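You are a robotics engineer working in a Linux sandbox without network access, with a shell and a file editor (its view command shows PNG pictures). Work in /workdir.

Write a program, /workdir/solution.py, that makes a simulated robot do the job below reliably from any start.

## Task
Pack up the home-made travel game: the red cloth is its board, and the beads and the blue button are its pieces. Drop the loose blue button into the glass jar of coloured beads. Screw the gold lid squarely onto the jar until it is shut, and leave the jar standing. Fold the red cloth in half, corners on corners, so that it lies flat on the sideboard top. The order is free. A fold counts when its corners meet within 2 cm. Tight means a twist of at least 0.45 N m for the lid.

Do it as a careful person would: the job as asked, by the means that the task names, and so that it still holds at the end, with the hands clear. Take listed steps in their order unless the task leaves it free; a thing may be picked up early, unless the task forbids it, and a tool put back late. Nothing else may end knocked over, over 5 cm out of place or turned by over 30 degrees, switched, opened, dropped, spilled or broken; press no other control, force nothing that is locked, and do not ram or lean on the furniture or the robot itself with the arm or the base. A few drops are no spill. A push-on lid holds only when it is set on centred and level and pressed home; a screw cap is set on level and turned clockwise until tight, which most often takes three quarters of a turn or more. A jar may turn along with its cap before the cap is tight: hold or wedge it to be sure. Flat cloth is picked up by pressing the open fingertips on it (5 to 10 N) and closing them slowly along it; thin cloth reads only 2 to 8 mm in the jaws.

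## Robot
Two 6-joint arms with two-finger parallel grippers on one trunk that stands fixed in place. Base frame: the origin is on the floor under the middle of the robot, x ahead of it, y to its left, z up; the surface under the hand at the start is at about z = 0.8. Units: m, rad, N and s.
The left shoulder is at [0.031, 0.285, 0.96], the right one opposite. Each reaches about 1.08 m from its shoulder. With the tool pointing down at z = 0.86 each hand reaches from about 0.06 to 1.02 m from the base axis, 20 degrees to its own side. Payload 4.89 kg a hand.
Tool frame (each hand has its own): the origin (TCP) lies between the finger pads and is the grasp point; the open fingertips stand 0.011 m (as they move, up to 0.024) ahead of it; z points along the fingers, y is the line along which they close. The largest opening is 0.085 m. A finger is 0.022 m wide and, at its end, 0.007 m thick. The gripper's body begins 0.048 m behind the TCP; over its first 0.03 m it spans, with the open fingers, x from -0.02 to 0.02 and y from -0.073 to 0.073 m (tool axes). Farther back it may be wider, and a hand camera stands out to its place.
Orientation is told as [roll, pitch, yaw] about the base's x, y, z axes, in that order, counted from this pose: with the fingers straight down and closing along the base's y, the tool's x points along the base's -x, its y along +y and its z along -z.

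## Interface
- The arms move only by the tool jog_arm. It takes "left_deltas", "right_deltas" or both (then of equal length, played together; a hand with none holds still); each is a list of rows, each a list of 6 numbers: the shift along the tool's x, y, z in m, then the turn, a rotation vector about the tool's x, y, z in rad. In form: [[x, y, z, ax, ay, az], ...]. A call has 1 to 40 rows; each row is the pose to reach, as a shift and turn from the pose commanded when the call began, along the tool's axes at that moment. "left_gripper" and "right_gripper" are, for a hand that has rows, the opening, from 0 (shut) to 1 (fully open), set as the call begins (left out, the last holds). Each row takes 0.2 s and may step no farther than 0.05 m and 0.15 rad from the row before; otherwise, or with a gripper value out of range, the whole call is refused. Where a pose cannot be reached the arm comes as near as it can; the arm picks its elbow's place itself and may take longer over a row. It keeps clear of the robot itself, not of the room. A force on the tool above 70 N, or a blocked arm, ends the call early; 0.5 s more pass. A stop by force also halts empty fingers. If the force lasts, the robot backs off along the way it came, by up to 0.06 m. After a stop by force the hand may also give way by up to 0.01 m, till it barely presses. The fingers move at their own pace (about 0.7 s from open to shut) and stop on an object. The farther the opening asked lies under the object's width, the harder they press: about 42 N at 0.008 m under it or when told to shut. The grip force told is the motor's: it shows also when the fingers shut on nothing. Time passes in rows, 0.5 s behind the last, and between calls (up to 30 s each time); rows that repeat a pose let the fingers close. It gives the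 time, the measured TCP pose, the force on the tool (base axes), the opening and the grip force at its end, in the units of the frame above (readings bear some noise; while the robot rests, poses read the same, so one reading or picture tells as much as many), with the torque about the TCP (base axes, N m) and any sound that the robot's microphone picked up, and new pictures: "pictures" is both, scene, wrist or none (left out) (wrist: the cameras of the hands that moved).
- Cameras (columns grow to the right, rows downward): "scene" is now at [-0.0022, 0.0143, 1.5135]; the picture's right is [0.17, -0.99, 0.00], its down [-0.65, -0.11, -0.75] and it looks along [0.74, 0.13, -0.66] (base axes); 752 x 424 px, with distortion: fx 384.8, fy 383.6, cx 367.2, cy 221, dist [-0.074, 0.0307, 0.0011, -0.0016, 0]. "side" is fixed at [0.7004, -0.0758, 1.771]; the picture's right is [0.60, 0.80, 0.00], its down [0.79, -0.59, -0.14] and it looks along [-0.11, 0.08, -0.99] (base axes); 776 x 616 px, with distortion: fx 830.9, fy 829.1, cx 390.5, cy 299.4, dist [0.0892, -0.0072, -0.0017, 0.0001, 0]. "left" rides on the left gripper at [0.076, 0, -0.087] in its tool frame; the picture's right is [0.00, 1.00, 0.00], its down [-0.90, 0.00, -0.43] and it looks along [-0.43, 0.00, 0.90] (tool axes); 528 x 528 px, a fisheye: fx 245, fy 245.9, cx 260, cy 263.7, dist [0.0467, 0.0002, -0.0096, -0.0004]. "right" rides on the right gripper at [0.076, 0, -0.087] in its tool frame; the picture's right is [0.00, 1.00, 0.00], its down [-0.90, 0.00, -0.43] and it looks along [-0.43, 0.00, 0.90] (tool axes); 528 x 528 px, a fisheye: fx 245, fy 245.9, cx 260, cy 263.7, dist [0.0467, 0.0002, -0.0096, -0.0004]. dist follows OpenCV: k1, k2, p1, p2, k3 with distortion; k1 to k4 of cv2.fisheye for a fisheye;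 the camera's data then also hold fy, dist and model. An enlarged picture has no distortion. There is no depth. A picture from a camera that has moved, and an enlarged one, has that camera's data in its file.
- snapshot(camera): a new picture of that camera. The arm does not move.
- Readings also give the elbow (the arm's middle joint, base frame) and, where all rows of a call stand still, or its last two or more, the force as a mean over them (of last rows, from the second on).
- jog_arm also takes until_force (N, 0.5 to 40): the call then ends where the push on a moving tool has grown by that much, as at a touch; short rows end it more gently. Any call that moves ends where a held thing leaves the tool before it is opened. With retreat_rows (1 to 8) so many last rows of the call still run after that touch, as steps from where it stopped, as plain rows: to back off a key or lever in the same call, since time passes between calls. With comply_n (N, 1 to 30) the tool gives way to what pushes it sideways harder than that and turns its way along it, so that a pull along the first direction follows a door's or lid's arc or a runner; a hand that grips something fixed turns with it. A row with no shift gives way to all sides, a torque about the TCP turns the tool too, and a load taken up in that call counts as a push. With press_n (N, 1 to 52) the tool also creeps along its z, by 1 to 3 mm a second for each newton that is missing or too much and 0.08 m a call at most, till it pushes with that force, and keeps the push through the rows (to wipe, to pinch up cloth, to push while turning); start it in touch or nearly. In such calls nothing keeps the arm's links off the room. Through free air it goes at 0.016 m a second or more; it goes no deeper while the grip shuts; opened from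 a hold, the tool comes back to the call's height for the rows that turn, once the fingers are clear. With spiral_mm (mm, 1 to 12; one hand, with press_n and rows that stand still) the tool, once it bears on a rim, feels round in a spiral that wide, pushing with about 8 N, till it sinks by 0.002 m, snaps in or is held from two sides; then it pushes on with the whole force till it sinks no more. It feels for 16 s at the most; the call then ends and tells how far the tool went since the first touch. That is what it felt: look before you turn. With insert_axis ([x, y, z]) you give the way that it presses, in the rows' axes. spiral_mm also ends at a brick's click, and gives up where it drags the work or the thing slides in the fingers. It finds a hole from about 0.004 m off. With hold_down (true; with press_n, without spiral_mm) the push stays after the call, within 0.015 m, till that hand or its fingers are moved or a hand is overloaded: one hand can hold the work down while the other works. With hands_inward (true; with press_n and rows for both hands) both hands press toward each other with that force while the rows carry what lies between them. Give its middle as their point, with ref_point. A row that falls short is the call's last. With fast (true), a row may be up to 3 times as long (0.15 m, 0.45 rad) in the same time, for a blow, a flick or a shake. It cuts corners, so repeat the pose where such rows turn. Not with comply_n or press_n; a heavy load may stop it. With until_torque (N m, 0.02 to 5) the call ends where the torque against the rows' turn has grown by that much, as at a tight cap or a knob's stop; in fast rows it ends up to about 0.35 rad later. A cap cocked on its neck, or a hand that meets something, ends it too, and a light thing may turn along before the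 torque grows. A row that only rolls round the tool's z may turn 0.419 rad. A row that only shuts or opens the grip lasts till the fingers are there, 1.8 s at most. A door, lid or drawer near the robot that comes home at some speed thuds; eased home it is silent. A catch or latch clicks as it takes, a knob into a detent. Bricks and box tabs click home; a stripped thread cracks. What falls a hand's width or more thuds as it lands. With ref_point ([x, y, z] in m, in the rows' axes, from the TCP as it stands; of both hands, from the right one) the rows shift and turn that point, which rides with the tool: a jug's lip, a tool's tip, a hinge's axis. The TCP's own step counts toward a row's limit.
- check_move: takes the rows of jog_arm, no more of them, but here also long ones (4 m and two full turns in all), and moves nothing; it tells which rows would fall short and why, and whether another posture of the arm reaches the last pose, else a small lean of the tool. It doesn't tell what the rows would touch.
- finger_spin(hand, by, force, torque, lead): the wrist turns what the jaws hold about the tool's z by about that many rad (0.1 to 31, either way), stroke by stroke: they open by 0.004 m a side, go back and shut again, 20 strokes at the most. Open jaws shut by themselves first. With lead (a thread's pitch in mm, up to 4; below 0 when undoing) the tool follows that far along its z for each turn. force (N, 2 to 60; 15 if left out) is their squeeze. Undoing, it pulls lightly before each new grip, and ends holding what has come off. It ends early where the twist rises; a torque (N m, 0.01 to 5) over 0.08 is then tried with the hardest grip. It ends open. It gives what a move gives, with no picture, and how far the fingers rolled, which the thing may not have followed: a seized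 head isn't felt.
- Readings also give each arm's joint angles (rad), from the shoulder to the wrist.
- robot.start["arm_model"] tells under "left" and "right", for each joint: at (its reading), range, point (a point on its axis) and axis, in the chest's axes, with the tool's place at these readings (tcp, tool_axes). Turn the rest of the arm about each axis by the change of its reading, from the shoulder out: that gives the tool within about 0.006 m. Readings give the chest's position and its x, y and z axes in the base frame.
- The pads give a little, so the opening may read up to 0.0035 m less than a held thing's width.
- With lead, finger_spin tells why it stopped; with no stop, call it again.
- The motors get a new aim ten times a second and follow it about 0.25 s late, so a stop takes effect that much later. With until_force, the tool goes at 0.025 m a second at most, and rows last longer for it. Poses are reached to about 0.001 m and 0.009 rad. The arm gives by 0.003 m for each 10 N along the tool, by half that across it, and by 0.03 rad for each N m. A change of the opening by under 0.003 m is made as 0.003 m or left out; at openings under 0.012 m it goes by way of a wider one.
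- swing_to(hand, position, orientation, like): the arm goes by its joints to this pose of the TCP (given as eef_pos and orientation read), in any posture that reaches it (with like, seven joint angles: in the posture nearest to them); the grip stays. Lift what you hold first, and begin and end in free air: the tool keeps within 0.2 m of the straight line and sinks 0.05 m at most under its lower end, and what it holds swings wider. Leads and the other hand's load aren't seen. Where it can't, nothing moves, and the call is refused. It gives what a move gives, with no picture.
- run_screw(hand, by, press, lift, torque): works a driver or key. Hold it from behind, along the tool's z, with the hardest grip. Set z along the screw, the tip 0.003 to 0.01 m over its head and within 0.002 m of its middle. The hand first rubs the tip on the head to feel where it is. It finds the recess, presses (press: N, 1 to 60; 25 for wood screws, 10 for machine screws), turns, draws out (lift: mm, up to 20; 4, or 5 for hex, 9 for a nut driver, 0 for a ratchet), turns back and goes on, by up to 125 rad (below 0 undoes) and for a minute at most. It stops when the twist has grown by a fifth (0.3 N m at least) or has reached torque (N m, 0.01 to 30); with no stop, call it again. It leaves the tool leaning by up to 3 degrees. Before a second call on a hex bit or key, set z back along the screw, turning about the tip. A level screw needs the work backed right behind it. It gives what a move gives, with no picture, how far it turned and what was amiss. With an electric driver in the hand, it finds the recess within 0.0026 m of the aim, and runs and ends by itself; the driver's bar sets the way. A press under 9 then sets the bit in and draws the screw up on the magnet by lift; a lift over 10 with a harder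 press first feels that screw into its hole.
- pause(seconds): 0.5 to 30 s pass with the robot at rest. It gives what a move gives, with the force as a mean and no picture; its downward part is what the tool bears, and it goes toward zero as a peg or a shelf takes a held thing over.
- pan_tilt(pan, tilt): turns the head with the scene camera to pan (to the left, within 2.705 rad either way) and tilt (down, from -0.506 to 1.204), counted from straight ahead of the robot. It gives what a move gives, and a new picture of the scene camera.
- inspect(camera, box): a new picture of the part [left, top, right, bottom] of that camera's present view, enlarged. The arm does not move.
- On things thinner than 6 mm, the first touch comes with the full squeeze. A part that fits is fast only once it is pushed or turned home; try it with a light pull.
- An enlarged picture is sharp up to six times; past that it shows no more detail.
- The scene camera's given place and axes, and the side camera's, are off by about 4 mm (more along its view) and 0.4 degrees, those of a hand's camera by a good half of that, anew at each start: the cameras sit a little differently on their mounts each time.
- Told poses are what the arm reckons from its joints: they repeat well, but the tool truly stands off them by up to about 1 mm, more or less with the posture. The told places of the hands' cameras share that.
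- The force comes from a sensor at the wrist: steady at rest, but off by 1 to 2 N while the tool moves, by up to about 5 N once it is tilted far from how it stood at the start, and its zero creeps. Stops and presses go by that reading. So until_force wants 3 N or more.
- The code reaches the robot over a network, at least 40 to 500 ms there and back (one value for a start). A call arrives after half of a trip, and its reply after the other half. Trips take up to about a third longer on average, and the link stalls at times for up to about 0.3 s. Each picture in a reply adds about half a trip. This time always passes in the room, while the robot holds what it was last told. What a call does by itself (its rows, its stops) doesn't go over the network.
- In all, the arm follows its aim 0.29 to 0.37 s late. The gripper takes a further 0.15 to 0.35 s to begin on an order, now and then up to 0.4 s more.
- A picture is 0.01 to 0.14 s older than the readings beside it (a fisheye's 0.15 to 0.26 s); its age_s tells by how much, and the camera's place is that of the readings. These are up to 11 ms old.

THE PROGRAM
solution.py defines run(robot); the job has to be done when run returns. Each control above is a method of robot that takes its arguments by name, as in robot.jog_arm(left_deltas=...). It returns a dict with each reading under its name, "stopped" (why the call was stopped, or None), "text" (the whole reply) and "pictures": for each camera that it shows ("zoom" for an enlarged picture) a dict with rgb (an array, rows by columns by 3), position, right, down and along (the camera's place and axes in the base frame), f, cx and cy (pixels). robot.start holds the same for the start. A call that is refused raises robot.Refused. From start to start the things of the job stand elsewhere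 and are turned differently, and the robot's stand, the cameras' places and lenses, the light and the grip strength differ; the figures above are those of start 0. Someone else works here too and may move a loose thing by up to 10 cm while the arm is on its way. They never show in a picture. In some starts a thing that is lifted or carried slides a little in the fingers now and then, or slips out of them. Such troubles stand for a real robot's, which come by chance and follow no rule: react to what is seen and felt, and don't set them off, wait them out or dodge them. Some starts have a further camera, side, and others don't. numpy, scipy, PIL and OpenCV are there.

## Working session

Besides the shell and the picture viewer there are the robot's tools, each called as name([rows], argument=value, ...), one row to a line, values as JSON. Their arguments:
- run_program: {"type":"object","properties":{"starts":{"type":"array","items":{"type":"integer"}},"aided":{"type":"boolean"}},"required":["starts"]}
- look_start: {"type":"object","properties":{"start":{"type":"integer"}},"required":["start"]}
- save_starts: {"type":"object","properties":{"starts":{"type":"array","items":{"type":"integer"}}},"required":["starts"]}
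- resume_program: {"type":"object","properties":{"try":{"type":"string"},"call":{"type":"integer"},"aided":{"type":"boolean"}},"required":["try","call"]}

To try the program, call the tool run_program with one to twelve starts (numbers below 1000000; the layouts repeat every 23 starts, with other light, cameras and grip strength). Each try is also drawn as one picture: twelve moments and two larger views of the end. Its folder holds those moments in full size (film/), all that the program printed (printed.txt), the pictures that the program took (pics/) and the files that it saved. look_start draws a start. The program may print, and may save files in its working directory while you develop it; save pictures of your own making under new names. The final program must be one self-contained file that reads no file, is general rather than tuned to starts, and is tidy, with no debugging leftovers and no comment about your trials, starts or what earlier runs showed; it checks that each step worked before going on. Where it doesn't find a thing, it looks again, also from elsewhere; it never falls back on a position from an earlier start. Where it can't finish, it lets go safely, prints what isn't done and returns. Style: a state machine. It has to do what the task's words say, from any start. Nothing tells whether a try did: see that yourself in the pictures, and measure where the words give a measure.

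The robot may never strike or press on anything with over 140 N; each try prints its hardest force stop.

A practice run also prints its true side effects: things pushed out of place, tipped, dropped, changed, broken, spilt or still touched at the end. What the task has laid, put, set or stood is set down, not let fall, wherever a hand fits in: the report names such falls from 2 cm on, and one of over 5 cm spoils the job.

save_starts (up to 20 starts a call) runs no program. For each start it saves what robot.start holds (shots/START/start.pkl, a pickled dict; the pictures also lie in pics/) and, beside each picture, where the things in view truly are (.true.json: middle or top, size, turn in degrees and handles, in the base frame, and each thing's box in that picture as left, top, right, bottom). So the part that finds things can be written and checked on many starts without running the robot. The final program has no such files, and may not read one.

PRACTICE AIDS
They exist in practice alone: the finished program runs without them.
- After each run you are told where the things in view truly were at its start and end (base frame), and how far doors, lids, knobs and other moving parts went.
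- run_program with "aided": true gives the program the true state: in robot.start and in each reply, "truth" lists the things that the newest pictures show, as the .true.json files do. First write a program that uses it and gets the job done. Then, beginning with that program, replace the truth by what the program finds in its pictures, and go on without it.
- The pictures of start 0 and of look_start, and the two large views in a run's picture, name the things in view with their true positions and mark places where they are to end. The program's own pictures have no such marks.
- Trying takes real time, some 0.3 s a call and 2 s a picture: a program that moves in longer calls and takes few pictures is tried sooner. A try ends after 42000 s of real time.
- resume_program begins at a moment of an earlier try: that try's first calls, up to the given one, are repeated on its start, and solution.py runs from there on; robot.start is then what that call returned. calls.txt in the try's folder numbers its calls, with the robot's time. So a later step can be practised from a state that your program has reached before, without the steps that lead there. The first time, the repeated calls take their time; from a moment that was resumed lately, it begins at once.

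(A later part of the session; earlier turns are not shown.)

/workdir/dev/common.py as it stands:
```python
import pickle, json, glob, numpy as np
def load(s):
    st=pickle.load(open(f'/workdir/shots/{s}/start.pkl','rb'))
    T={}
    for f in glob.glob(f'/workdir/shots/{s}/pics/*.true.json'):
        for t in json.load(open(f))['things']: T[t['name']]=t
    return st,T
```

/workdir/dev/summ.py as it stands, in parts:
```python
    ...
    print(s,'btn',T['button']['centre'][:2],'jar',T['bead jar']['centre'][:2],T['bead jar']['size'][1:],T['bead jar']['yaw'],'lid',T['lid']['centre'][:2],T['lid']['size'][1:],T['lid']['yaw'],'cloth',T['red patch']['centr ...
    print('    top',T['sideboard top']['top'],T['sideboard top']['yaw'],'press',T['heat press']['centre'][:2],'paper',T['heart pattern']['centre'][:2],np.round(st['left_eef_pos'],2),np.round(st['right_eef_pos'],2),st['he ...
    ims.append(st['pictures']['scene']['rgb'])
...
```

View /workdir/dev/m0.png

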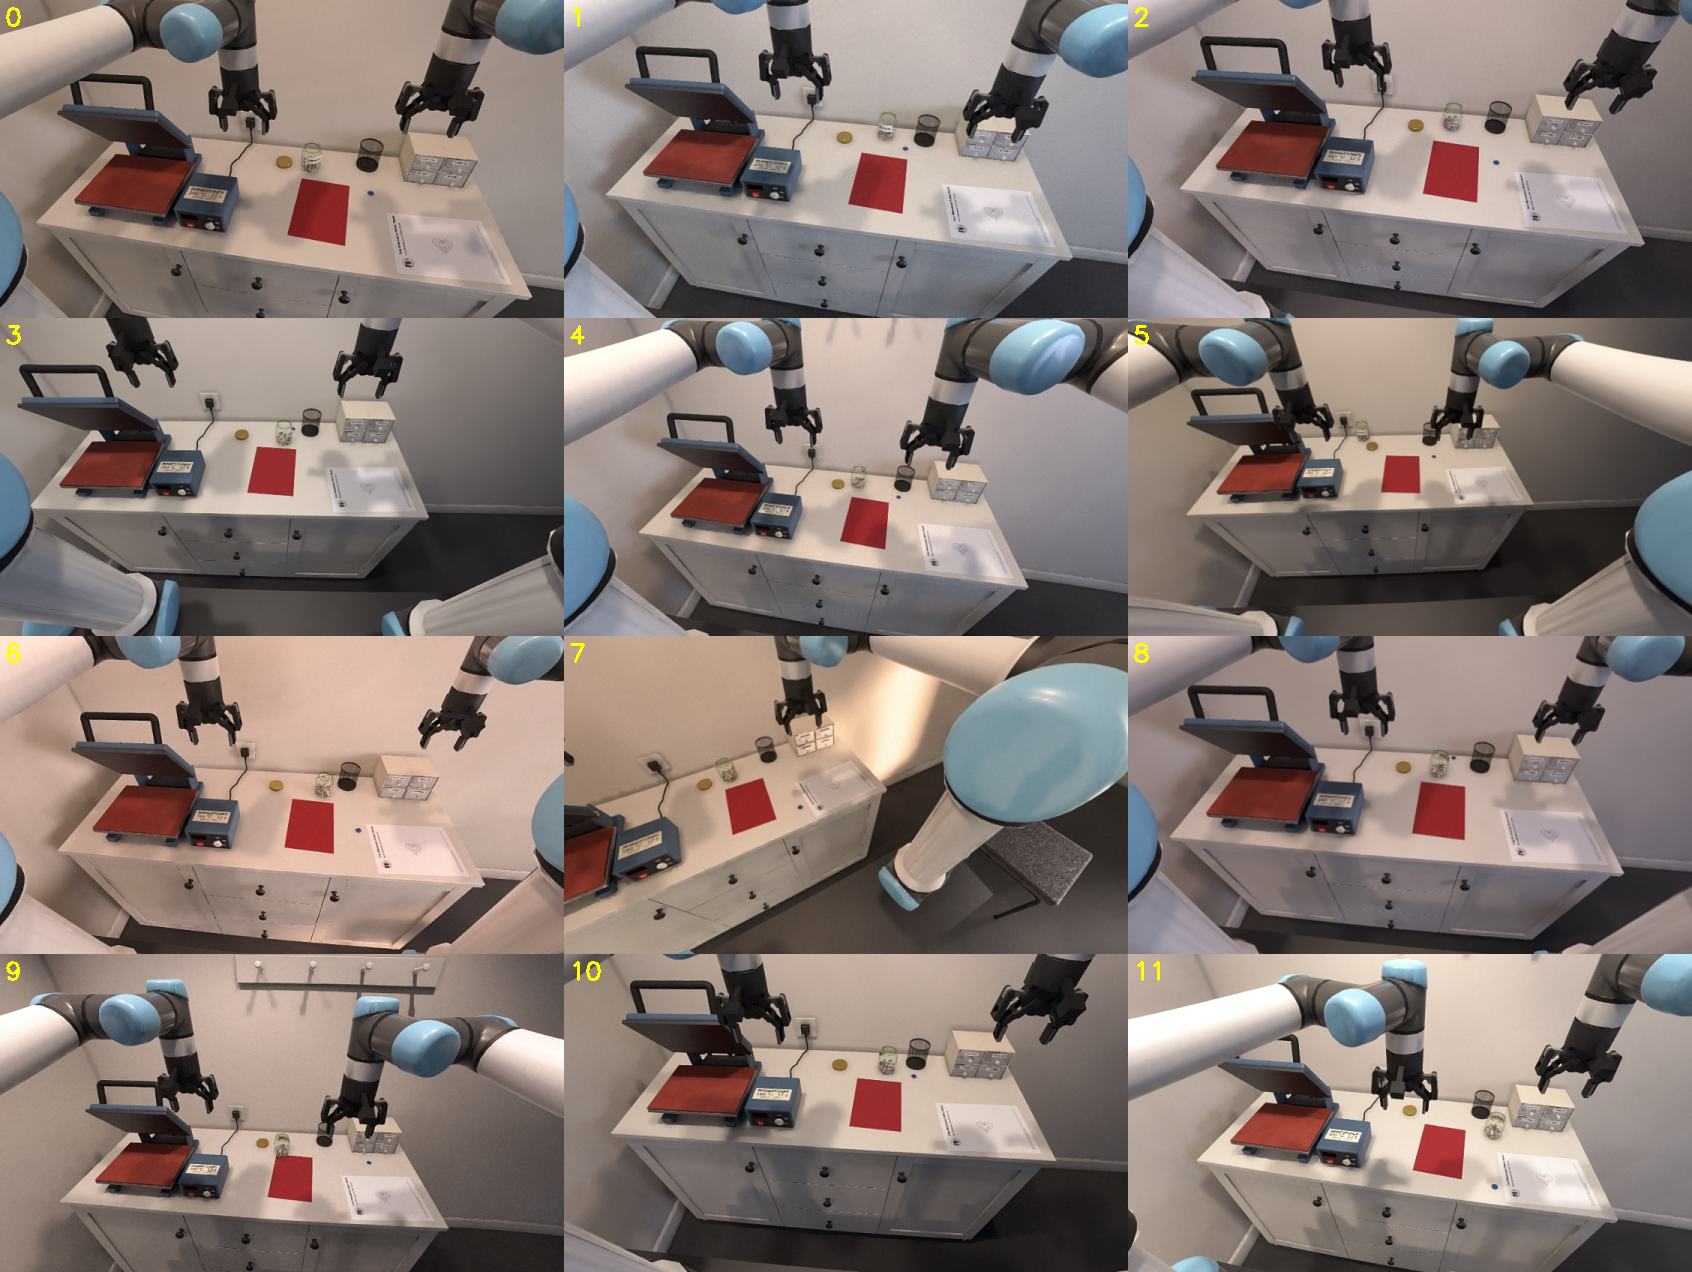

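```bash
cd /workdir/dev; cat > summ2.py <<'E'
from common import *
import cv2
def proj(c,P):
    P=np.asarray(P,float).reshape(-1,3)-c['position']
    x,y,z=P@c['right'],P@c['down'],P@c['along']
    d=c['dist']
    if c['model']=='fisheye':
        r=np.hypot(x,y);th=np.arctan2(r,z);t=th*(1+d[0]*th**2+d[1]*th**4+d[2]*th**6+d[3]*th**8)
        u,v=x/r*t,y/r*t
    else:
        a,b=x/z,y/z;r2=a*a+b*b;k=1+d[0]*r2+d[1]*r2**2+d[4]*r2**3
        u=a*k+2*d[2]*a*b+d[3]*(r2+2*a*a);v=b*k+d[2]*(r2+2*b*b)+2*d[3]*a*b
    return np.c_[u*c['f']+c['cx'],v*c['fy']+c['cy']]
ims=[]
for s in range(24):
    st,T=load(s)
    c=st['pictures']['side']
    print(s,np.round(c['position'],2),np.round(c['along'],2),c['f'],c['rgb'].shape,'scene',st['pictures']['scene']['f'],st['pictures']['scene']['rgb'].shape,'hand',st['pictures']['left']['f'],st['pictures']['left']['rgb'].shape,st['pictures']['left']['model'],np.round(st['pictures']['left']['position']-st['left_eef_pos'],3),np.round(st['pictures']['left']['along'],2))
    c=st['pictures']['scene']
    X,Y=np.meshgrid(np.arange(1.1,0.4,-0.0025),np.arange(0.45,-0.6,-0.0025),indexing='ij')
    uv=proj(c,np.dstack([X,Y,X*0+0.8])).reshape(*X.shape,2).astype(np.float32)
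    im=cv2.remap(c['rgb'],uv,None,cv2.INTER_LINEAR)
    ims.append(cv2.putText(im,str(s),(5,25),0,0.8,(255,255,0),2))
M=np.vstack([np.hstack(ims[r*4:r*4+4]) for r in range(6)])
cv2.imwrite('m.png',M[...,::-1])
E
python3 summ2.py; python3 -c "
from common import *
for s in (8,27,29,16):
    st,T=load(s)
    for k in T:
        if k in ('pen pot','trimmings box','thread spool','pot lid','heat press cord','heat press plug','small buttons drawer'): print(s,T[k])
"
```

```text
0 [ 0.7  -0.08  1.77] [-0.11  0.08 -0.99] 830.9 (616, 776, 3) scene 384.8 (424, 752, 3) hand 245.0 (528, 528, 3) fisheye [-0.076 -0.001  0.088] [ 0.43 -0.   -0.9 ]
1 [ 0.73 -0.07  1.8 ] [-0.1   0.04 -0.99] 633.5 (616, 776, 3) scene 382.4 (424, 752, 3) hand 245.0 (528, 528, 3) fisheye [-0.076 -0.     0.088] [ 0.43  0.   -0.9 ]
2 [0.72 0.02 1.78] [-0.16 -0.05 -0.99] 704.1 (616, 776, 3) scene 365.9 (424, 752, 3) hand 245.0 (528, 528, 3) fisheye [-0.076 -0.     0.088] [ 0.43 -0.   -0.9 ]
3 [0.78 0.22 1.8 ] [-0.18 -0.28 -0.94] 714.2 (616, 776, 3) scene 315.0 (424, 752, 3) hand 245.0 (528, 528, 3) fisheye [-0.076 -0.     0.088] [ 0.43 -0.   -0.9 ]
4 [0.78 0.2  1.76] [-0.22 -0.29 -0.93] 693.5 (616, 776, 3) scene 300.1 (424, 752, 3) hand 245.0 (528, 528, 3) fisheye [-0.076 -0.001  0.087] [ 0.43  0.   -0.9 ]
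5 [0.63 0.14 1.82] [ 0.15 -0.11 -0.98] 685.8 (616, 776, 3) scene 288.0 (424, 752, 3) hand 245.0 (528, 528, 3) fisheye [-0.076 -0.     0.088] [ 0.43 -0.   -0.9 ]
6 [ 0.48 -0.05  1.81] [ 0.19 -0.03 -0.98] 727.5 (616, 776, 3) scene 332.9 (424, 752, 3) hand 245.0 (528, 528, 3) fisheye [-0.076 -0.     0.087] [ 0.43 -0.   -0.9 ]
7 [0.65 0.   1.84] [-0.2   0.12 -0.97] 554.8 (616, 776, 3) scene 285.9 (424, 752, 3) hand 245.0 (528, 528, 3) fisheye [-0.076 -0.001  0.088] [ 0.43  0.   -0.9 ]
8 [ 0.67 -0.15  1.82] [-0.05  0.11 -0.99] 830.9 (616, 776, 3) scene 356.9 (424, 752, 3) hand 245.0 (528, 528, 3) fisheye [-0.076 -0.     0.088] [ 0.43 -0.   -0.9 ]
9 [ 0.77 -0.1   1.87] [-0.2   0.06 -0.98] 760.7 (616, 776, 3) scene 303.1 (424, 752, 3) hand 245.0 (528, 528, 3) fisheye [-0.076 -0.     0.088] [ 0.43  0.   -0.9 ]
10 [ 0.75 -0.1   1.86] [-0.08  0.1  -0.99] 573.7 (616, 776, 3) scene 377.3 (424, 752, 3) hand 245.0 (528, 528, 3) fisheye [-0.076  0.     0.088] [ 0.43 -0.   -0.9 ]
11 [0.6  0.05 1.84] [-0.   -0.15 -0.99] 767.7 (616, 776, 3) scene 341.3 (424, 752, 3) hand 245.0 (528, 528, 3) fisheye [-0.076 -0.     0.088] [ 0.43  0.   -0.9 ]
12 [ 0.69 -0.16  1.82] [-0.11  0.09 -0.99] 635.6 (616, 776, 3) scene 382.6 (424, 752, 3) hand 245.0 (528, 528, 3) fisheye [-0.076 -0.     0.088] [ 0.43 -0.   -0.9 ]
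13 [0.54 0.1  1.82] [ 0.16 -0.2  -0.97] 632.8 (616, 776, 3) scene 351.8 (424, 752, 3) hand 245.0 (528, 528, 3) fisheye [-0.076 -0.     0.087] [ 0.43  0.   -0.9 ]
14 [ 0.83 -0.07  1.83] [-0.23  0.1  -0.97] 813.2 (616, 776, 3) scene 356.4 (424, 752, 3) hand 245.0 (528, 528, 3) fisheye [-0.076 -0.     0.088] [ 0.43 -0.   -0.9 ]
15 [ 0.88 -0.11  1.85] [-0.27  0.07 -0.96] 830.9 (616, 776, 3) scene 319.4 (424, 752, 3) hand 245.0 (528, 528, 3) fisheye [-0.076  0.     0.088] [ 0.43 -0.   -0.9 ]
16 [ 0.84 -0.05  1.87] [-0.14 -0.09 -0.99] 699.0 (616, 776, 3) scene 312.5 (424, 752, 3) hand 245.0 (528, 528, 3) fisheye [-0.076 -0.001  0.088] [ 0.43 -0.   -0.9 ]
17 [0.75 0.03 1.87] [-0.11 -0.08 -0.99] 769.4 (616, 776, 3) scene 334.1 (424, 752, 3) hand 245.0 (528, 528, 3) fisheye [-0.076 -0.     0.087] [ 0.43 -0.   -0.9 ]
18 [0.41 0.35 2.15] [ 0.17 -0.3  -0.94] 830.9 (616, 776, 3) scene 323.2 (424, 752, 3) hand 245.0 (528, 528, 3) fisheye [-0.076 -0.001  0.087] [ 0.43 -0.   -0.9 ]
19 [0.6  0.11 1.8 ] [ 0.01 -0.19 -0.98] 683.9 (616, 776, 3) scene 375.6 (424, 752, 3) hand 245.0 (528, 528, 3) fisheye [-0.076 -0.     0.088] [ 0.43 -0.   -0.9 ]
20 [ 0.7  -0.05  1.77] [-0.05  0.01 -1.  ] 769.3 (616, 776, 3) scene 390.5 (424, 752, 3) hand 245.0 (528, 528, 3) fisheye [-0.076 -0.001  0.088] [ 0.43 -0.   -0.9 ]
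21 [ 0.7  -0.33  1.77] [-0.    0.36 -0.93] 804.5 (616, 776, 3) scene 337.2 (424, 752, 3) hand 245.0 (528, 528, 3) fisheye [-0.076 -0.     0.088] [ 0.43 -0.   -0.9 ]
22 [ 0.78 -0.31  1.78] [-0.16  0.28 -0.95] 746.5 (616, 776, 3) scene 284.9 (424, 752, 3) hand 245.0 (528, 528, 3) fisheye [-0.076 -0.001  0.088] [ 0.43 -0.   -0.9 ]
23 [0.74 0.07 1.77] [-0.17 -0.04 -0.98] 735.4 (616, 776, 3) scene 348.7 (424, 752, 3) hand 245.0 (528, 528, 3) fisheye [-0.076 -0.     0.087] [ 0.43 -0.   -0.9 ]
8 {'name': 'small buttons drawer', 'centre': [0.851, -0.409, 0.885], 'handles': [[0.778, -0.409, 0.886]], 'moves': 'slides', 'axis': [-1.0, 0.0, 0.0], 'now': 0.0, 'shut_open': [0.0, 0.09], 'box': [21, 312, 59, 336]}
8 {'name': 'thread spool', 'centre': [0.82, -0.491, 0.892], 'size': [0.028, 0.028, 0.043], 'yaw': -90.0, 'tilt': 0, 'foot_top_z': [0.87, 0.913]}
8 {'name': 'pot lid', 'centre': [0.824, -0.397, 0.83], 'size': [0.038, 0.037, 0.008], 'yaw': -90.0, 'tilt': 0, 'foot_top_z': [0.826, 0.834]}
8 {'name': 'trimmings box', 'centre': [0.855, -0.46, 0.864], 'size': [0.206, 0.13, 0.129], 'yaw': -90.0, 'tilt': 0, 'foot_top_z': [0.8, 0.929], 'box': [-2, 295, 94, 379]}
8 {'name': 'pen pot', 'centre': [0.86, -0.23, 0.849], 'size': [0.08, 0.08, 0.098], 'yaw': -90.0, 'tilt': 0, 'foot_top_z': [0.8, 0.898], 'box': [81, 313, 134, 368]}
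27 {'name': 'thread spool', 'centre': [0.82, -0.441, 0.892], 'size': [0.028, 0.028, 0.043], 'yaw': -90.0, 'tilt': 0, 'foot_top_z': [0.87, 0.913]}
27 {'name': 'small buttons drawer', 'centre': [0.851, -0.359, 0.885], 'handles': [[0.778, -0.359, 0.886]], 'moves': 'slides', 'axis': [-1.0, 0.0, 0.0], 'now': 0.0, 'shut_open': [0.0, 0.09], 'box': [16, 320, 51, 344]}
27 {'name': 'trimmings box', 'centre': [0.855, -0.41, 0.864], 'size': [0.206, 0.13, 0.129], 'yaw': -90.0, 'tilt': 0, 'foot_top_z': [0.8, 0.929], 'box': [-6, 302, 86, 385]}
27 {'name': 'pen pot', 'centre': [0.86, -0.18, 0.849], 'size': [0.08, 0.08, 0.098], 'yaw': -90.0, 'tilt': 0, 'foot_top_z': [0.8, 0.898], 'box': [71, 321, 121, 369]}
29 {'name': 'thread spool', 'centre': [0.82, -0.491, 0.892], 'size': [0.028, 0.028, 0.043], 'yaw': -90.0, 'tilt': 0, 'foot_top_z': [0.87, 0.913]}
29 {'name': 'small buttons drawer', 'centre': [0.851, -0.409, 0.885], 'handles': [[0.778, -0.409, 0.886]], 'moves': 'slides', 'axis': [-1.0, 0.0, 0.0], 'now': 0.0, 'shut_open': [0.0, 0.09], 'box': [25, 306, 58, 327]}
29 {'name': 'pot lid', 'centre': [0.824, -0.397, 0.83], 'size': [0.038, 0.037, 0.008], 'yaw': -90.0, 'tilt': 0, 'foot_top_z': [0.826, 0.834]}
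29 {'name': 'trimmings box', 'centre': [0.855, -0.46, 0.864], 'size': [0.206, 0.13, 0.129], 'yaw': -90.0, 'tilt': 0, 'foot_top_z': [0.8, 0.929], 'box': [2, 291, 91, 368]}
29 {'name': 'pen pot', 'centre': [0.86, -0.23, 0.849], 'size': [0.08, 0.08, 0.098], 'yaw': -90.0, 'tilt': 0, 'foot_top_z': [0.8, 0.898], 'box': [80, 307, 129, 359]}
16 {'name': 'heat press cord', 'centre': [0.858, 0.303, 0.813], 'corners': [[0.977, 0.281, 0.856], [0.7, 0.32, 0.83], [0.7, 0.32, 0.83], [0.977, 0.279, 0.834]], 'top_z': 0.87, 'box': [278, 250, 312, 374]}
16 {'name': 'thread spool', 'centre': [0.87, -0.441, 0.892], 'size': [0.028, 0.028, 0.043], 'yaw': -90.0, 'tilt': 0, 'foot_top_z': [0.87, 0.913]}
16 {'name': 'heat press plug', 'centre': [0.988, 0.28, 0.9], 'size': [0.036, 0.04, 0.043], 'yaw': -90.0, 'tilt': 90, 'foot_top_z': [0.88, 0.92], 'box': [274, 373, 293, 398]}
16 {'name': 'small buttons drawer', 'centre': [0.901, -0.359, 0.885], 'handles': [[0.828, -0.359, 0.886]], 'moves': 'slides', 'axis': [-1.0, 0.0, 0.0], 'now': 0.0, 'shut_open': [0.0, 0.09], 'box': [2, 304, 37, 329]}
```

View /workdir/dev/m.png

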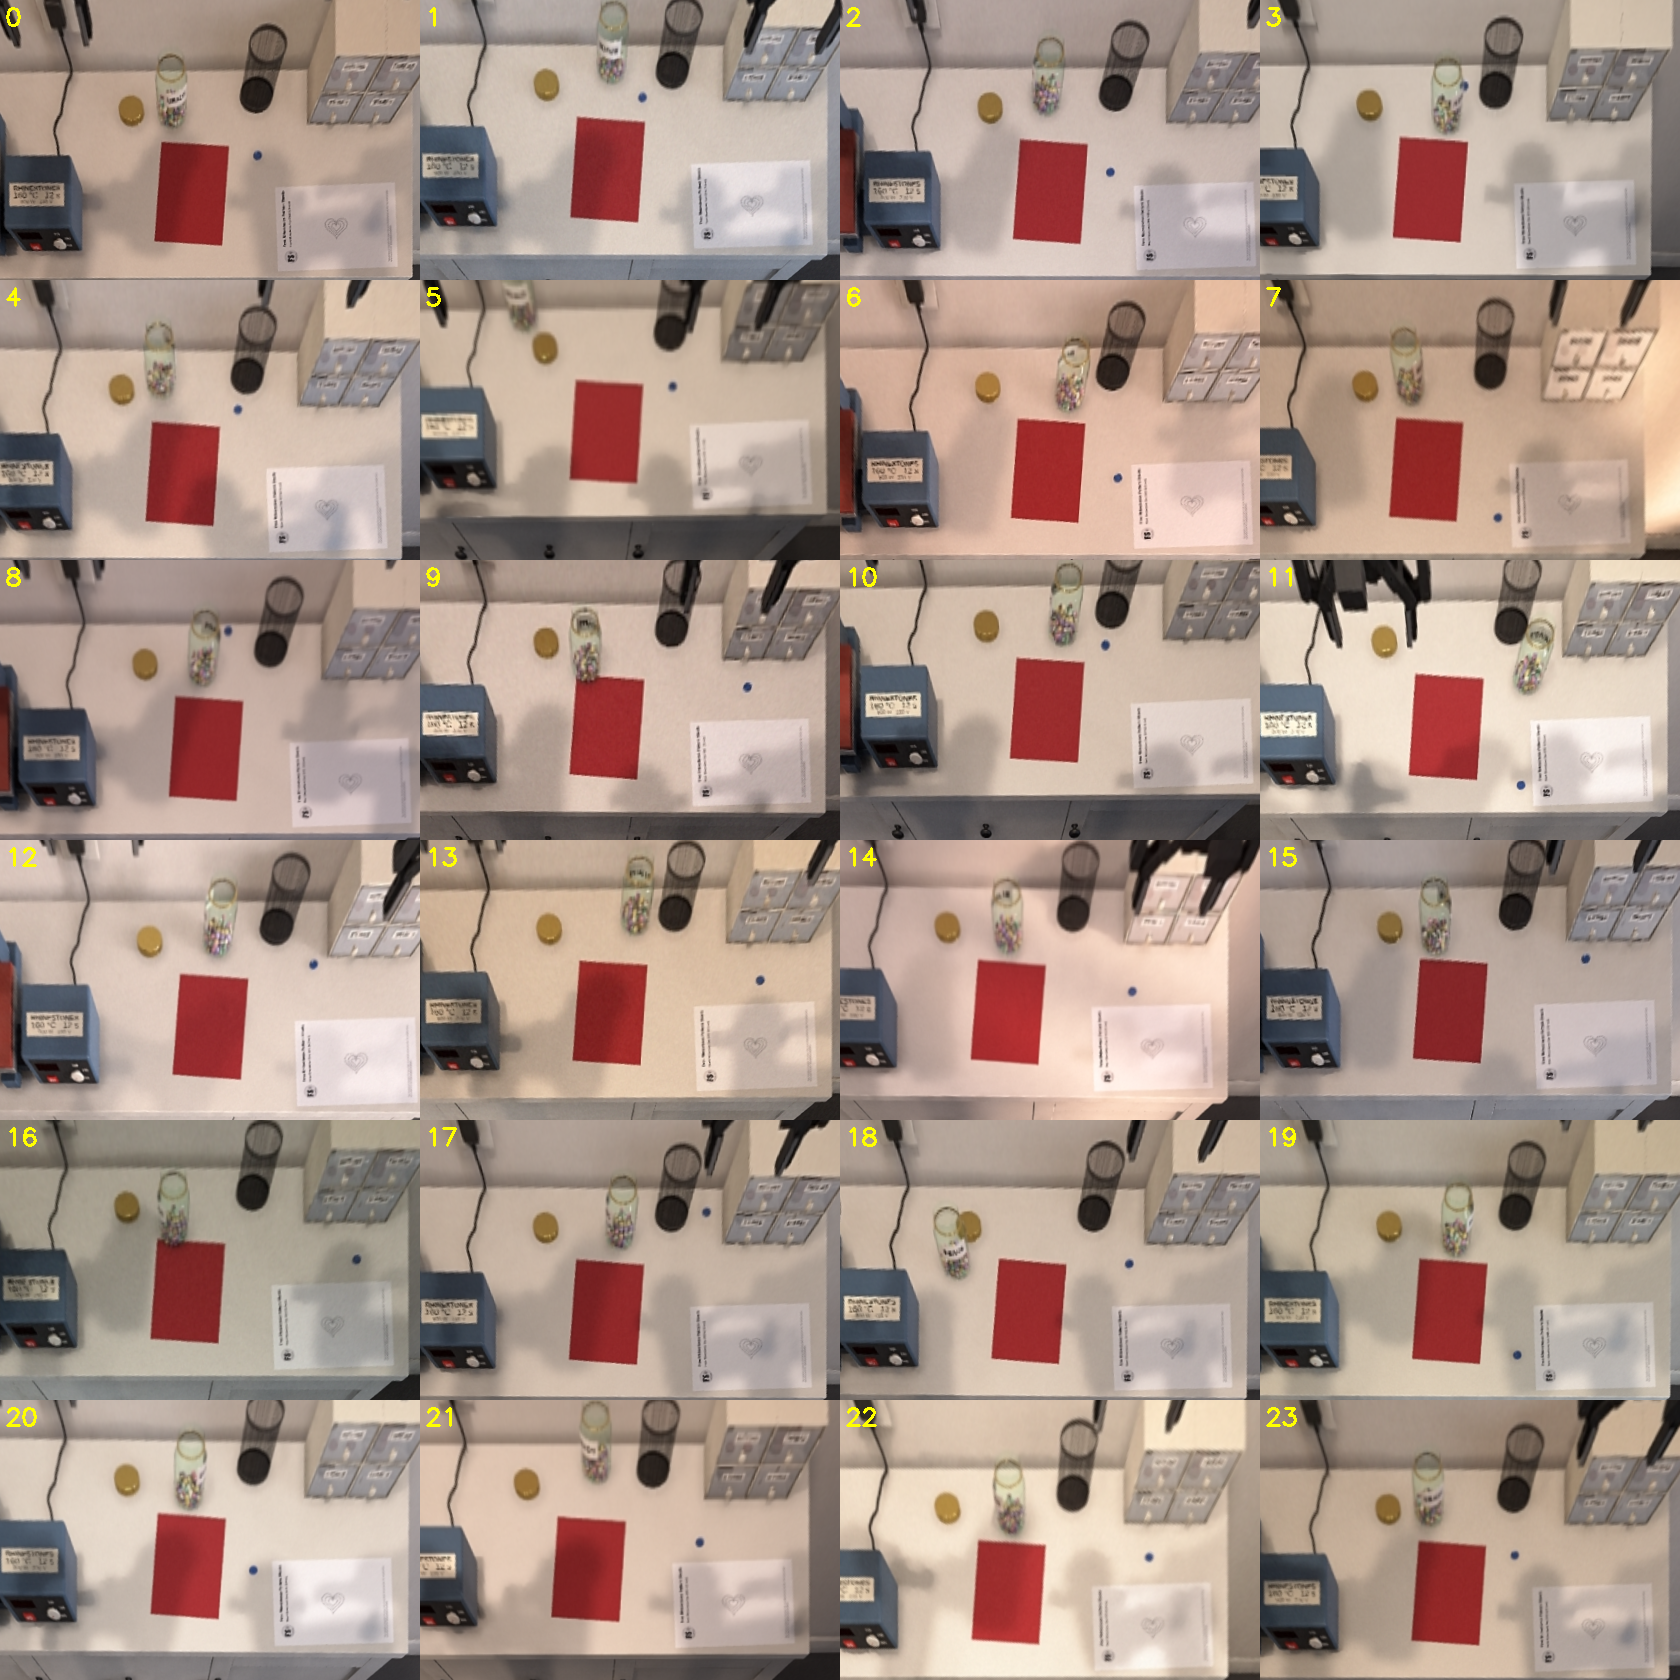

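```bash
cd /workdir/dev; cat > lib0.py <<'E'
import numpy as np, cv2, pickle, time
from scipy.spatial.transform import Rotation as Rot
np.set_printoptions(precision=4, suppress=True, linewidth=160)
DOWN=np.diag([-1.,1,-1])
def rotv(v): return Rot.from_rotvec(np.asarray(v,float)).as_matrix()
def logr(R): return Rot.from_matrix(R).as_rotvec()
def att(yaw=0,pitch=0,spin=0):
    return rotv([0,0,yaw])@rotv([0,-pitch,0])@rotv([0,0,spin])@DOWN
class B:
    def __init__(s,robot):
        s.r=robot; s.last=robot.start; s.T={}; s.note(robot.start); s.n=0; s.t0=time.time()
    def note(s,o):
        if 'left_eef_pos' in o: s.last=o
        t=o.get('truth')
        if t:
            if isinstance(t,dict): t=t.get('things',[])
            for x in t: s.T[x['name']]=x
        return o
    def pose(s,h):
        return np.array(s.last[h+'_eef_pos']),Rot.from_euler('xyz',s.last[h+'_orientation']).as_matrix()@DOWN
    def show(s,tag,h):
        o=s.last
        print(f"[{o['t']:.1f}|{time.time()-s.t0:.0f}] {tag} {h} p{o[h+'_eef_pos']} o{o[h+'_orientation']} F{o[h+'_force']} T{o[h+'_ft_torque']} w{o[h+'_width']} g{o[h+'_finger_force']} stop={o['stopped']}")
        ex=[l for l in o['text'].split('\n') if not l.startswith(('t:','left_','right_','chest','head'))]
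        if ex: print('      ',ex)
    def rows(s,h,way,step,astep):
        p0,R0=s.pose(h); rows=[]; pa,Ra=p0,R0
        for p,R in way:
            p=np.array(p,float); R=Ra if R is None else R
            w=logr(Ra.T@R); n=int(max(1,np.ceil(np.linalg.norm(p-pa)/step),np.ceil(np.linalg.norm(w)/astep)))
            for i in range(1,n+1):
                rows.append((pa+(p-pa)*i/n,Ra@rotv(w*i/n)))
            pa,Ra=p,R
        return rows
    def play(s,plans,grip={},tag='',**kw):
        n=max(len(v) for v in plans.values())
        for h in plans: plans[h]=plans[h]+[plans[h][-1]]*(n-len(plans[h]))
        pics=kw.pop('pictures',None)
        for i in range(0,n,40):
            a=dict(kw)
            for h,v in plans.items():
                p0,R0=s.pose(h)
                a[h+'_deltas']=[[*map(float,R0.T@(p-p0)),*map(float,logr(R0.T@R))] for p,R in v[i:i+40]]
                if grip.get(h) is not None: a[h+'_gripper']=float(np.clip(grip[h]/0.085,0,1))
            if pics and i+40>=n: a['pictures']=pics
            o=s.note(s.r.jog_arm(**a))
            if o['stopped']: break
        for h in plans: s.show(tag,h)
        return o
    def go(s,h,p,R=None,grip=None,step=0.04,astep=0.13,hold=0,tag='go',**kw):
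        rows=s.rows(h,[(p,R)],step,astep); rows+=[rows[-1]]*hold
        return s.play({h:rows},{h:grip},tag,**kw)
    def path(s,h,way,grip=None,step=0.04,astep=0.13,tag='path',**kw):
        return s.play({h:s.rows(h,way,step,astep)},{h:grip},tag,**kw)
    def jog(s,h,rows,grip=None,tag='jog',**kw):
        kw[h+'_deltas']=[list(map(float,r)) for r in rows]
        if grip is not None: kw[h+'_gripper']=float(np.clip(grip/0.085,0,1))
        o=s.note(s.r.jog_arm(**kw)); s.show(tag,h); return o
    def grip(s,h,w,n=1,**kw): return s.jog(h,[[0]*6]*n,grip=w,tag='grip',**kw)
    def save(s,name,pic):
        pickle.dump({'pic':pic,'T':s.T,'last':{k:v for k,v in s.last.items() if k!='pictures'}},open(name+'.pkl','wb'))
        cv2.imwrite(name+'.png',pic['rgb'][...,::-1]); return pic
    def snap(s,cam,name):
        return s.save(name,s.note(s.r.snapshot(camera=cam))['pictures'][cam])
    def zoom(s,cam,pic,P,rad,name):
        uv=proj(pic,P)[0]; r=rad/np.linalg.norm(np.array(P)-pic['position'])*pic['f']
        H,W=pic['rgb'].shape[:2]
        box=[int(max(0,uv[0]-r)),int(max(0,uv[1]-r)),int(min(W,uv[0]+r)),int(min(H,uv[1]+r))]
        return s.save(name,s.note(s.r.inspect(camera=cam,box=box))['pictures']['zoom'])
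def proj(c,P):
    P=np.asarray(P,float).reshape(-1,3)-c['position']
    x,y,z=P@c['right'],P@c['down'],P@c['along']
    d=c.get('dist'); d=np.zeros(5) if d is None else d
    if c.get('model')=='fisheye':
        r=np.hypot(x,y)+1e-12;th=np.arctan2(r,z);t=th*(1+d[0]*th**2+d[1]*th**4+d[2]*th**6+d[3]*th**8)
        u,v=x/r*t,y/r*t
    else:
        a,b=x/z,y/z;r2=a*a+b*b;k=1+d[0]*r2+d[1]*r2**2+d[4]*r2**3
        u=a*k+2*d[2]*a*b+d[3]*(r2+2*a*a);v=b*k+d[2]*(r2+2*b*b)+2*d[3]*a*b
    return np.c_[u*c['f']+c['cx'],v*c.get('fy',c['f'])+c['cy']]
E
cat > e1.py <<'E'
def run(robot):
    b=B(robot); T=b.T
    print(list(T)); sc=robot.start['pictures']['scene']
    jar=np.array(T['bead jar']['centre']); lid=np.array([0.82,0.13,0.807]); btn=np.array(T['button']['centre'])
    z=b.zoom('scene',sc,(jar+lid)/2,0.12,'a_jar'); print({k:(v.shape if k=='rgb' else v) for k,v in z.items()})
    b.go('right',[0.5,-0.15,1.2],att(np.pi/2))
    b.zoom('scene',sc,[0.5,-0.15,1.27],0.15,'b_hand')
    b.go('right',[btn[0],btn[1],0.90],att(0),grip=0.04)
    b.snap('right','c_btn')
    b.go('right',[btn[0]-0.06,btn[1],0.84],att(0))
    b.go('right',[btn[0]-0.06,btn[1],0.80],att(0),step=0.003,until_force=4)
    for w in (0.085,0.06,0.022,0.0):
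        b.go('right',[btn[0]-0.06,btn[1],0.835],att(0))
        b.grip('right',w)
        b.go('right',[btn[0]-0.06,btn[1],0.80],att(0),step=0.002,until_force=4)
    b.go('right',[btn[0]-0.06,btn[1],0.9],att(0))
    b.go('right',[0.5,-0.3,1.1],att(0))
    b.go('left',[lid[0],lid[1],1.0],att(0))
    b.snap('left','d_lid')
    b.go('left',[jar[0],jar[1],0.96],att(0))
    p=b.snap('left','e_jar')
    z=b.zoom('left',p,[jar[0],jar[1],0.9],0.06,'f_jarz'); print({k:(v.shape if k=='rgb' else v) for k,v in z.items()})
    b.go('left',[jar[0]-0.1,jar[1]+0.04,0.96],att(0))
    b.go('left',[jar[0]-0.1,jar[1]+0.04,0.85],att(0,0.6))
    p=b.snap('left','g_jarside')
    print(T.get('lid'))
E
cat lib0.py e1.py > ../solution.py
```

```text
(no output)
```

run_program(starts=[0], aided=true)

```text
start 0: the program ran to its end; ended at 49 s after 29 calls; force stops 0; side effects: none; picture: runs/003_start0/film.png
truly, at the start (base frame, m): button middle [0.713, -0.184, 0.802], turned -161.0 degrees; bead jar middle [0.814, 0.03, 0.854], turned -67.0 degrees; red patch middle [0.62, -0.02, 0.8], its own corners [[0.489, -0.096, 0.8], [0.739, -0.114, 0.8], [0.751, 0.056, 0.8], [0.501, 0.073, 0.8]], 100% lying open; sideboard top top [0.67, 0.15, 0.8], turned -90.0 degrees; press dial middle [0.461, 0.29, 0.85], turned to 0.0 degrees (shut 0.0, open 270.0); press power key middle [0.468, 0.355, 0.832], slid to -0.0 (shut 0.0, open 0.002); press platen middle [0.637, 0.57, 1.048], turned to 55.0 degrees (shut 0.0, open 55.0); heat press middle [0.623, 0.485, 0.867], turned -90.0 degrees; heart pattern middle [0.535, -0.38, 0.8], its own corners [[0.425, -0.235, 0.8], [0.435, -0.532, 0.8], [0.645, -0.525, 0.8], [0.635, -0.228, 0.8]], 100% lying open; lid middle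 [0.82, 0.13, 0.807], turned -90.0 degrees
truly, at the end (base frame, m): button middle [0.761, -0.199, 0.802], turned -161.0 degrees; bead jar middle [0.814, 0.03, 0.854], turned -67.0 degrees; red patch middle [0.62, -0.02, 0.8], its own corners [[0.489, -0.096, 0.8], [0.739, -0.114, 0.8], [0.751, 0.056, 0.8], [0.501, 0.073, 0.8]], 100% lying open; sideboard top top [0.67, 0.15, 0.8], turned -90.0 degrees; lid middle [0.82, 0.13, 0.807], turned -90.0 degrees; heat press cord middle [0.808, 0.303, 0.813]; top sideboard drawer middle [0.596, 0.15, 0.627], slid to 0.0 (shut 0.0, open 0.408); pen pot middle [0.86, -0.18, 0.849], turned -90.0 degrees; heat press plug middle [0.938, 0.28, 0.9], turned -90.0 degrees; heart pattern middle [0.535, -0.38, 0.8], its own corners [[0.425, -0.235, 0.8], [0.435, -0.532, 0.8], [0.645, -0.525, 0.8], [0.635, -0.228, 0.8]], 100% lying open; press dial middle [0.461, 0.29, 0.85], turned to 0.0 degrees (shut 0.0, open 270.0); thread spool middle [0.82, -0.441, 0.892], turned -90.0 degrees; small buttons drawer middle [0.851, -0.359, 0.885], slid to 0.0 (shut 0.0, open 0.09); pot lid middle [0.824, -0.347, 0.83], turned -90.0 degrees; heat press middle [0.623, 0.485, 0.867], turned -90.0 degrees; small thread drawer middle [0.851, -0.461, 0.885], slid to 0.0 (shut 0.0, open 0.09)
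truly, parts that move: press dial turns from 0 (shut) to 270 (open) degrees: 0 at the start, 0 to 0 on the way, 0 at the end; press power key slides from 0 (shut) to 2 (open) mm: -0 at the start, -0 to -0 on the way, -0 at the end; press platen turns from 0 (shut) to 55 (open) degrees: 55 at the start, 55 to 55 on the way, 55 at the end; small buttons drawer slides from 0 (shut) to 90 (open) mm: 0 at the start, 0 to 0 on the way, 0 at the end; small stones drawer slides from 0 (shut) to 90 (open) mm: 0 at the start, 0 to 0 on the way, 0 at the end; small thread drawer slides from 0 (shut) to 90 (open) mm: 0 at the start, 0 to 0 on the way, 0 at the end; small spares drawer slides from 0 (shut) to 90 (open) mm: 0 at the start, 0 to 0 on the way, 0 at the end; top sideboard drawer slides from 0 (shut) to 408 (open) mm: 0 at the start, 0 to 0 on the way, 0 at the end
.002, -0.002, -0.003] F[-0.3, 0.9, -0.1] T[-0.13, -0.05, -0.03] w0.022 g0.1 stop=None
       ["right joints allow a turn about the tool's z of: [2.793, -3.142]"]
[32.6|32] grip right p[0.6524, -0.1841, 0.8349] o[-0.002, -0.002, -0.003] F[0.0, 0.7, -0.4] T[-0.11, 0.0, -0.03] w0.0 g31.4 stop=None
       ["right joints allow a turn about the tool's z of: [2.793, -3.142]"]
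[35.1|34] go right p[0.6525, -0.1839, 0.8237] o[-0.002, 0.0, -0.003] F[-0.2, 0.1, 1.2] T[0.01, 0.0, 0.01] w0.0 g32.2 stop=stopped in row 9 (right hand): the force on the tool changed by as much as was asked; the commanded pose now lies on the row's line, as far along as the tool got
       ["right joints allow a turn about the tool's z of: [2.793, -3.142]", "stopped in row 9 (right hand): the force on the tool changed by as much as was asked; the commanded pose now lies on the row's line, as far along as the tool got"]
[36.5|36] go right p[0.653, -0.1839, 0.9002] o[0.007, 0.002, -0.003] F[0.1, 0.0, -0.5] T[0.0, 0.03, -0.03] w0.0 g31.9 stop=None
       ["right joints allow a turn about the tool's z of: [2.793, -3.142]"]
[38.8|38] go right p[0.5003, -0.3001, 1.1005] o[0.001, -0.002, -0.003] F[0.6, 0.6, -0.7] T[-0.05, 0.09, -0.01] w0.0 g31.7 stop=None
       ["right joints allow a turn about the tool's z of: [2.967, -2.967]"]
[41.5|40] go left p[0.8198, 0.1295, 0.9997] o[0.0, 0.003, 0.0] F[-0.8, -0.6, 0.1] T[0.05, -0.11, 0.01] w0.0853 g0.0 stop=None
       ["left joints allow a turn about the tool's z of: [3.142, -2.793]"]
[43.6|43] go left p[0.8144, 0.0305, 0.96] o[0.002, 0.003, 0.0] F[-0.8, -0.2, 0.3] T[0.01, -0.1, 0.0] w0.0853 g0.1 stop=None
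       ["left joints allow a turn about the tool's z of: [3.316, -2.618]"]
{'position': array([0.7383, 0.0298, 1.0481]), 'right': array([-0.0002,  1.    , -0.0012]), 'down': array([0.9036, 0.0007, 0.4284]), 'along': array([ 0.4284, -0.001 , -0.9036]), 'f': 675.9, 'cx': 263.8, 'cy': 241.9, 'age_s': 0.164, 'rgb': (528, 528, 3)}
[46.2|47] go left p[0.7135, 0.0702, 0.9594] o[0.0, -0.009, 0.0] F[-0.2, -0.6, -0.1] T[0.08, -0.01, 0.0] w0.0853 g0.1 stop=None
       ["left joints allow a turn about the tool's z of: [3.316, -2.618]"]
[48.2|49] go left p[0.7144, 0.07, 0.8511] o[-0.005, -0.597, 0.001] F[-1.9, -1.3, 0.3] T[0.14, -0.19, 0.11] w0.0853 g0.0 stop=None
       ["left joints allow a turn about the tool's z of: [3.316, -2.618]"]
{'name': 'lid', 'centre': [0.82, 0.13, 0.807], 'size': [0.061, 0.061, 0.015], 'yaw': -90.0, 'tilt': 0, 'foot_top_z': [0.8, 0.815]}
```

```bash
cd /workdir/runs/003_start0; ls . pics film; grep -v "joints allow.*\]\"\]$" printed.txt | cut -c1-250; cat calls.txt | cut -c1-150 | head -8; cat > /workdir/dev/mont.py <<'E'
import sys, cv2, numpy as np
out=sys.argv[1]; cols=int(sys.argv[2]); h=int(sys.argv[3]); fs=sys.argv[4:]
ims=[]
for f in fs:
    i=cv2.imread(f); i=cv2.resize(i,(int(i.shape[1]*h/i.shape[0]),h),interpolation=cv2.INTER_AREA if h<i.shape[0] else cv2.INTER_CUBIC)
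    cv2.putText(i,'/'.join(f.split('/')[-2:])[-34:],(3,14),0,0.45,(0,255,255),1); ims.append(i)
rows=[np.hstack(ims[i:i+cols]) for i in range(0,len(ims),cols)]
W=max(r.shape[1] for r in rows)
cv2.imwrite(out,np.vstack([np.pad(r,((0,0),(0,W-r.shape[1]),(0,0))) for r in rows]))
E
python3 /workdir/dev/mont.py /workdir/dev/m.png 3 528 [a-g]_*.png
```

```text
.:
a_jar.pkl
a_jar.png
b_hand.pkl
b_hand.png
c_btn.pkl
c_btn.png
calls.txt
d_lid.pkl
d_lid.png
e_jar.pkl
e_jar.png
f_jarz.pkl
f_jarz.png
film
film.png
g_jarside.pkl
g_jarside.png
pics
printed.txt
solution.py

film:
00_0s.png
01_8s.png
02_13s.png
03_13s.png
04_19s.png
05_25s.png
06_30s.png
07_35s.png
08_42s.png
09_42s.png
10_48s.png
11_49s.png

pics:
000_left.json
000_left.png
000_right.json
000_right.png
000_scene.json
000_scene.png
000_side.json
000_side.png
001_zoom.json
001_zoom.png
003_zoom.json
003_zoom.png
006_right.json
006_right.png
030_left.json
030_left.png
032_left.json
032_left.png
033_zoom.json
033_zoom.png
037_left.json
037_left.png
['button', 'bead jar', 'red patch', 'sideboard top', 'press dial', 'press power key', 'press platen', 'heat press', 'heart pattern', 'lid']
{'position': array([-0.0022,  0.0143,  1.5135]), 'right': array([ 0.1678, -0.9858,  0.    ]), 'down': array([-0.6518, -0.111 , -0.7503]), 'along': array([ 0.7396,  0.1259, -0.6611]), 'f': 1866.8, 'cx': 249.8, 'cy': 264.2, 'age_s': 0.029, 'rgb': (421,
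[3.9|4] go right p[0.4997, -0.1497, 1.2002] o[-0.003, 0.001, 1.576] F[0.4, -0.4, -0.3] T[0.08, 0.04, 0.0] w0.0853 g0.1 stop=None
[7.8|7] go right p[0.7126, -0.1843, 0.8993] o[0.002, 0.002, -0.007] F[0.2, 0.4, 0.1] T[-0.05, 0.02, 0.01] w0.0396 g0.1 stop=None
[9.8|9] go right p[0.6527, -0.1846, 0.8404] o[0.002, -0.001, 0.003] F[-0.2, -0.1, -0.2] T[0.01, -0.01, 0.02] w0.0396 g0.1 stop=None
[12.3|11] go right p[0.6527, -0.1842, 0.8221] o[0.002, 0.0, 0.003] F[0.4, 0.5, 0.3] T[-0.06, 0.05, 0.03] w0.0396 g0.0 stop=stopped in row 8 (right hand): the force on the tool changed by as much as was asked; the commanded pose now lies on the row's 
       ["right joints allow a turn about the tool's z of: [2.793, -3.142]", "stopped in row 8 (right hand): the force on the tool changed by as much as was asked; the commanded pose now lies on the row's line, as far along as the tool got"]
[13.4|12] go right p[0.6534, -0.184, 0.8351] o[0.002, 0.0, 0.003] F[-0.2, -0.1, -0.4] T[0.01, -0.02, -0.02] w0.0396 g0.0 stop=None
[15.2|14] grip right p[0.6535, -0.1839, 0.835] o[-0.005, -0.002, -0.004] F[-0.3, -0.3, -0.6] T[0.04, -0.03, -0.03] w0.0853 g0.1 stop=None
[19.0|20] go right p[0.6532, -0.1841, 0.8107] o[0.002, 0.0, 0.005] F[0.1, -0.5, -0.1] T[0.07, 0.02, 0.02] w0.0853 g0.2 stop=stopped in row 15 (right hand): the force on the tool changed by as much as was asked; the commanded pose now lies on the row'
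       ["right joints allow a turn about the tool's z of: [2.793, -3.142]", "stopped in row 15 (right hand): the force on the tool changed by as much as was asked; the commanded pose now lies on the row's line, as far along as the tool got"]
[20.1|21] go right p[0.6529, -0.1841, 0.8352] o[0.004, 0.0, -0.004] F[0.0, -0.1, -0.8] T[0.04, -0.01, -0.02] w0.0853 g0.0 stop=None
[21.6|23] grip right p[0.6528, -0.184, 0.8352] o[0.004, 0.0, -0.004] F[-0.3, 0.3, -0.6] T[-0.03, -0.04, -0.02] w0.06 g0.1 stop=None
[24.5|25] go right p[0.6525, -0.1842, 0.8186] o[-0.002, 0.0, -0.003] F[0.0, 0.6, 1.0] T[-0.13, 0.03, 0.02] w0.06 g0.0 stop=stopped in row 11 (right hand): the force on the tool changed by as much as was asked; the commanded pose now lies on the row's
       ["right joints allow a turn about the tool's z of: [2.793, -3.142]", "stopped in row 11 (right hand): the force on the tool changed by as much as was asked; the commanded pose now lies on the row's line, as far along as the tool got"]
[25.6|26] go right p[0.6534, -0.1838, 0.8348] o[-0.002, -0.002, -0.003] F[-0.5, 1.1, -1.2] T[-0.15, -0.06, -0.01] w0.06 g0.1 stop=None
[27.6|27] grip right p[0.6534, -0.1838, 0.835] o[-0.002, -0.002, 0.005] F[-0.2, 0.7, -1.3] T[-0.08, -0.04, -0.01] w0.022 g0.0 stop=None
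[30.0|29] go right p[0.6534, -0.1838, 0.8237] o[-0.002, 0.0, 0.005] F[-0.4, -0.1, 0.8] T[0.02, -0.11, -0.01] w0.022 g0.0 stop=stopped in row 8 (right hand): the force on the tool changed by as much as was asked; the commanded pose now lies on the row
       ["right joints allow a turn about the tool's z of: [2.793, -3.142]", "stopped in row 8 (right hand): the force on the tool changed by as much as was asked; the commanded pose now lies on the row's line, as far along as the tool got"]
[31.1|31] go right p[0.6523, -0.1842, 0.8348] o[-0.002, -0.002, -0.003] F[-0.3, 0.9, -0.1] T[-0.13, -0.05, -0.03] w0.022 g0.1 stop=None
[32.6|32] grip right p[0.6524, -0.1841, 0.8349] o[-0.002, -0.002, -0.003] F[0.0, 0.7, -0.4] T[-0.11, 0.0, -0.03] w0.0 g31.4 stop=None
[35.1|34] go right p[0.6525, -0.1839, 0.8237] o[-0.002, 0.0, -0.003] F[-0.2, 0.1, 1.2] T[0.01, 0.0, 0.01] w0.0 g32.2 stop=stopped in row 9 (right hand): the force on the tool changed by as much as was asked; the commanded pose now lies on the row's l
       ["right joints allow a turn about the tool's z of: [2.793, -3.142]", "stopped in row 9 (right hand): the force on the tool changed by as much as was asked; the commanded pose now lies on the row's line, as far along as the tool got"]
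[36.5|36] go right p[0.653, -0.1839, 0.9002] o[0.007, 0.002, -0.003] F[0.1, 0.0, -0.5] T[0.0, 0.03, -0.03] w0.0 g31.9 stop=None
[38.8|38] go right p[0.5003, -0.3001, 1.1005] o[0.001, -0.002, -0.003] F[0.6, 0.6, -0.7] T[-0.05, 0.09, -0.01] w0.0 g31.7 stop=None
[41.5|40] go left p[0.8198, 0.1295, 0.9997] o[0.0, 0.003, 0.0] F[-0.8, -0.6, 0.1] T[0.05, -0.11, 0.01] w0.0853 g0.0 stop=None
[43.6|43] go left p[0.8144, 0.0305, 0.96] o[0.002, 0.003, 0.0] F[-0.8, -0.2, 0.3] T[0.01, -0.1, 0.0] w0.0853 g0.1 stop=None
{'position': array([0.7383, 0.0298, 1.0481]), 'right': array([-0.0002,  1.    , -0.0012]), 'down': array([0.9036, 0.0007, 0.4284]), 'along': array([ 0.4284, -0.001 , -0.9036]), 'f': 675.9, 'cx': 263.8, 'cy': 241.9, 'age_s': 0.164, 'rgb': (528, 528, 3
[46.2|47] go left p[0.7135, 0.0702, 0.9594] o[0.0, -0.009, 0.0] F[-0.2, -0.6, -0.1] T[0.08, -0.01, 0.0] w0.0853 g0.1 stop=None
[48.2|49] go left p[0.7144, 0.07, 0.8511] o[-0.005, -0.597, 0.001] F[-1.9, -1.3, 0.3] T[0.14, -0.19, 0.11] w0.0853 g0.0 stop=None
{'name': 'lid', 'centre': [0.82, 0.13, 0.807], 'size': [0.061, 0.061, 0.015], 'yaw': -90.0, 'tilt': 0, 'foot_top_z': [0.8, 0.815]}
1 0.2 s inspect
2 3.9 s jog_arm
3 4.2 s inspect
4 7.8 s jog_arm
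5 8.1 s snapshot
6 9.8 s jog_arm
7 12.3 s jog_arm
8 13.4 s jog_arm
```

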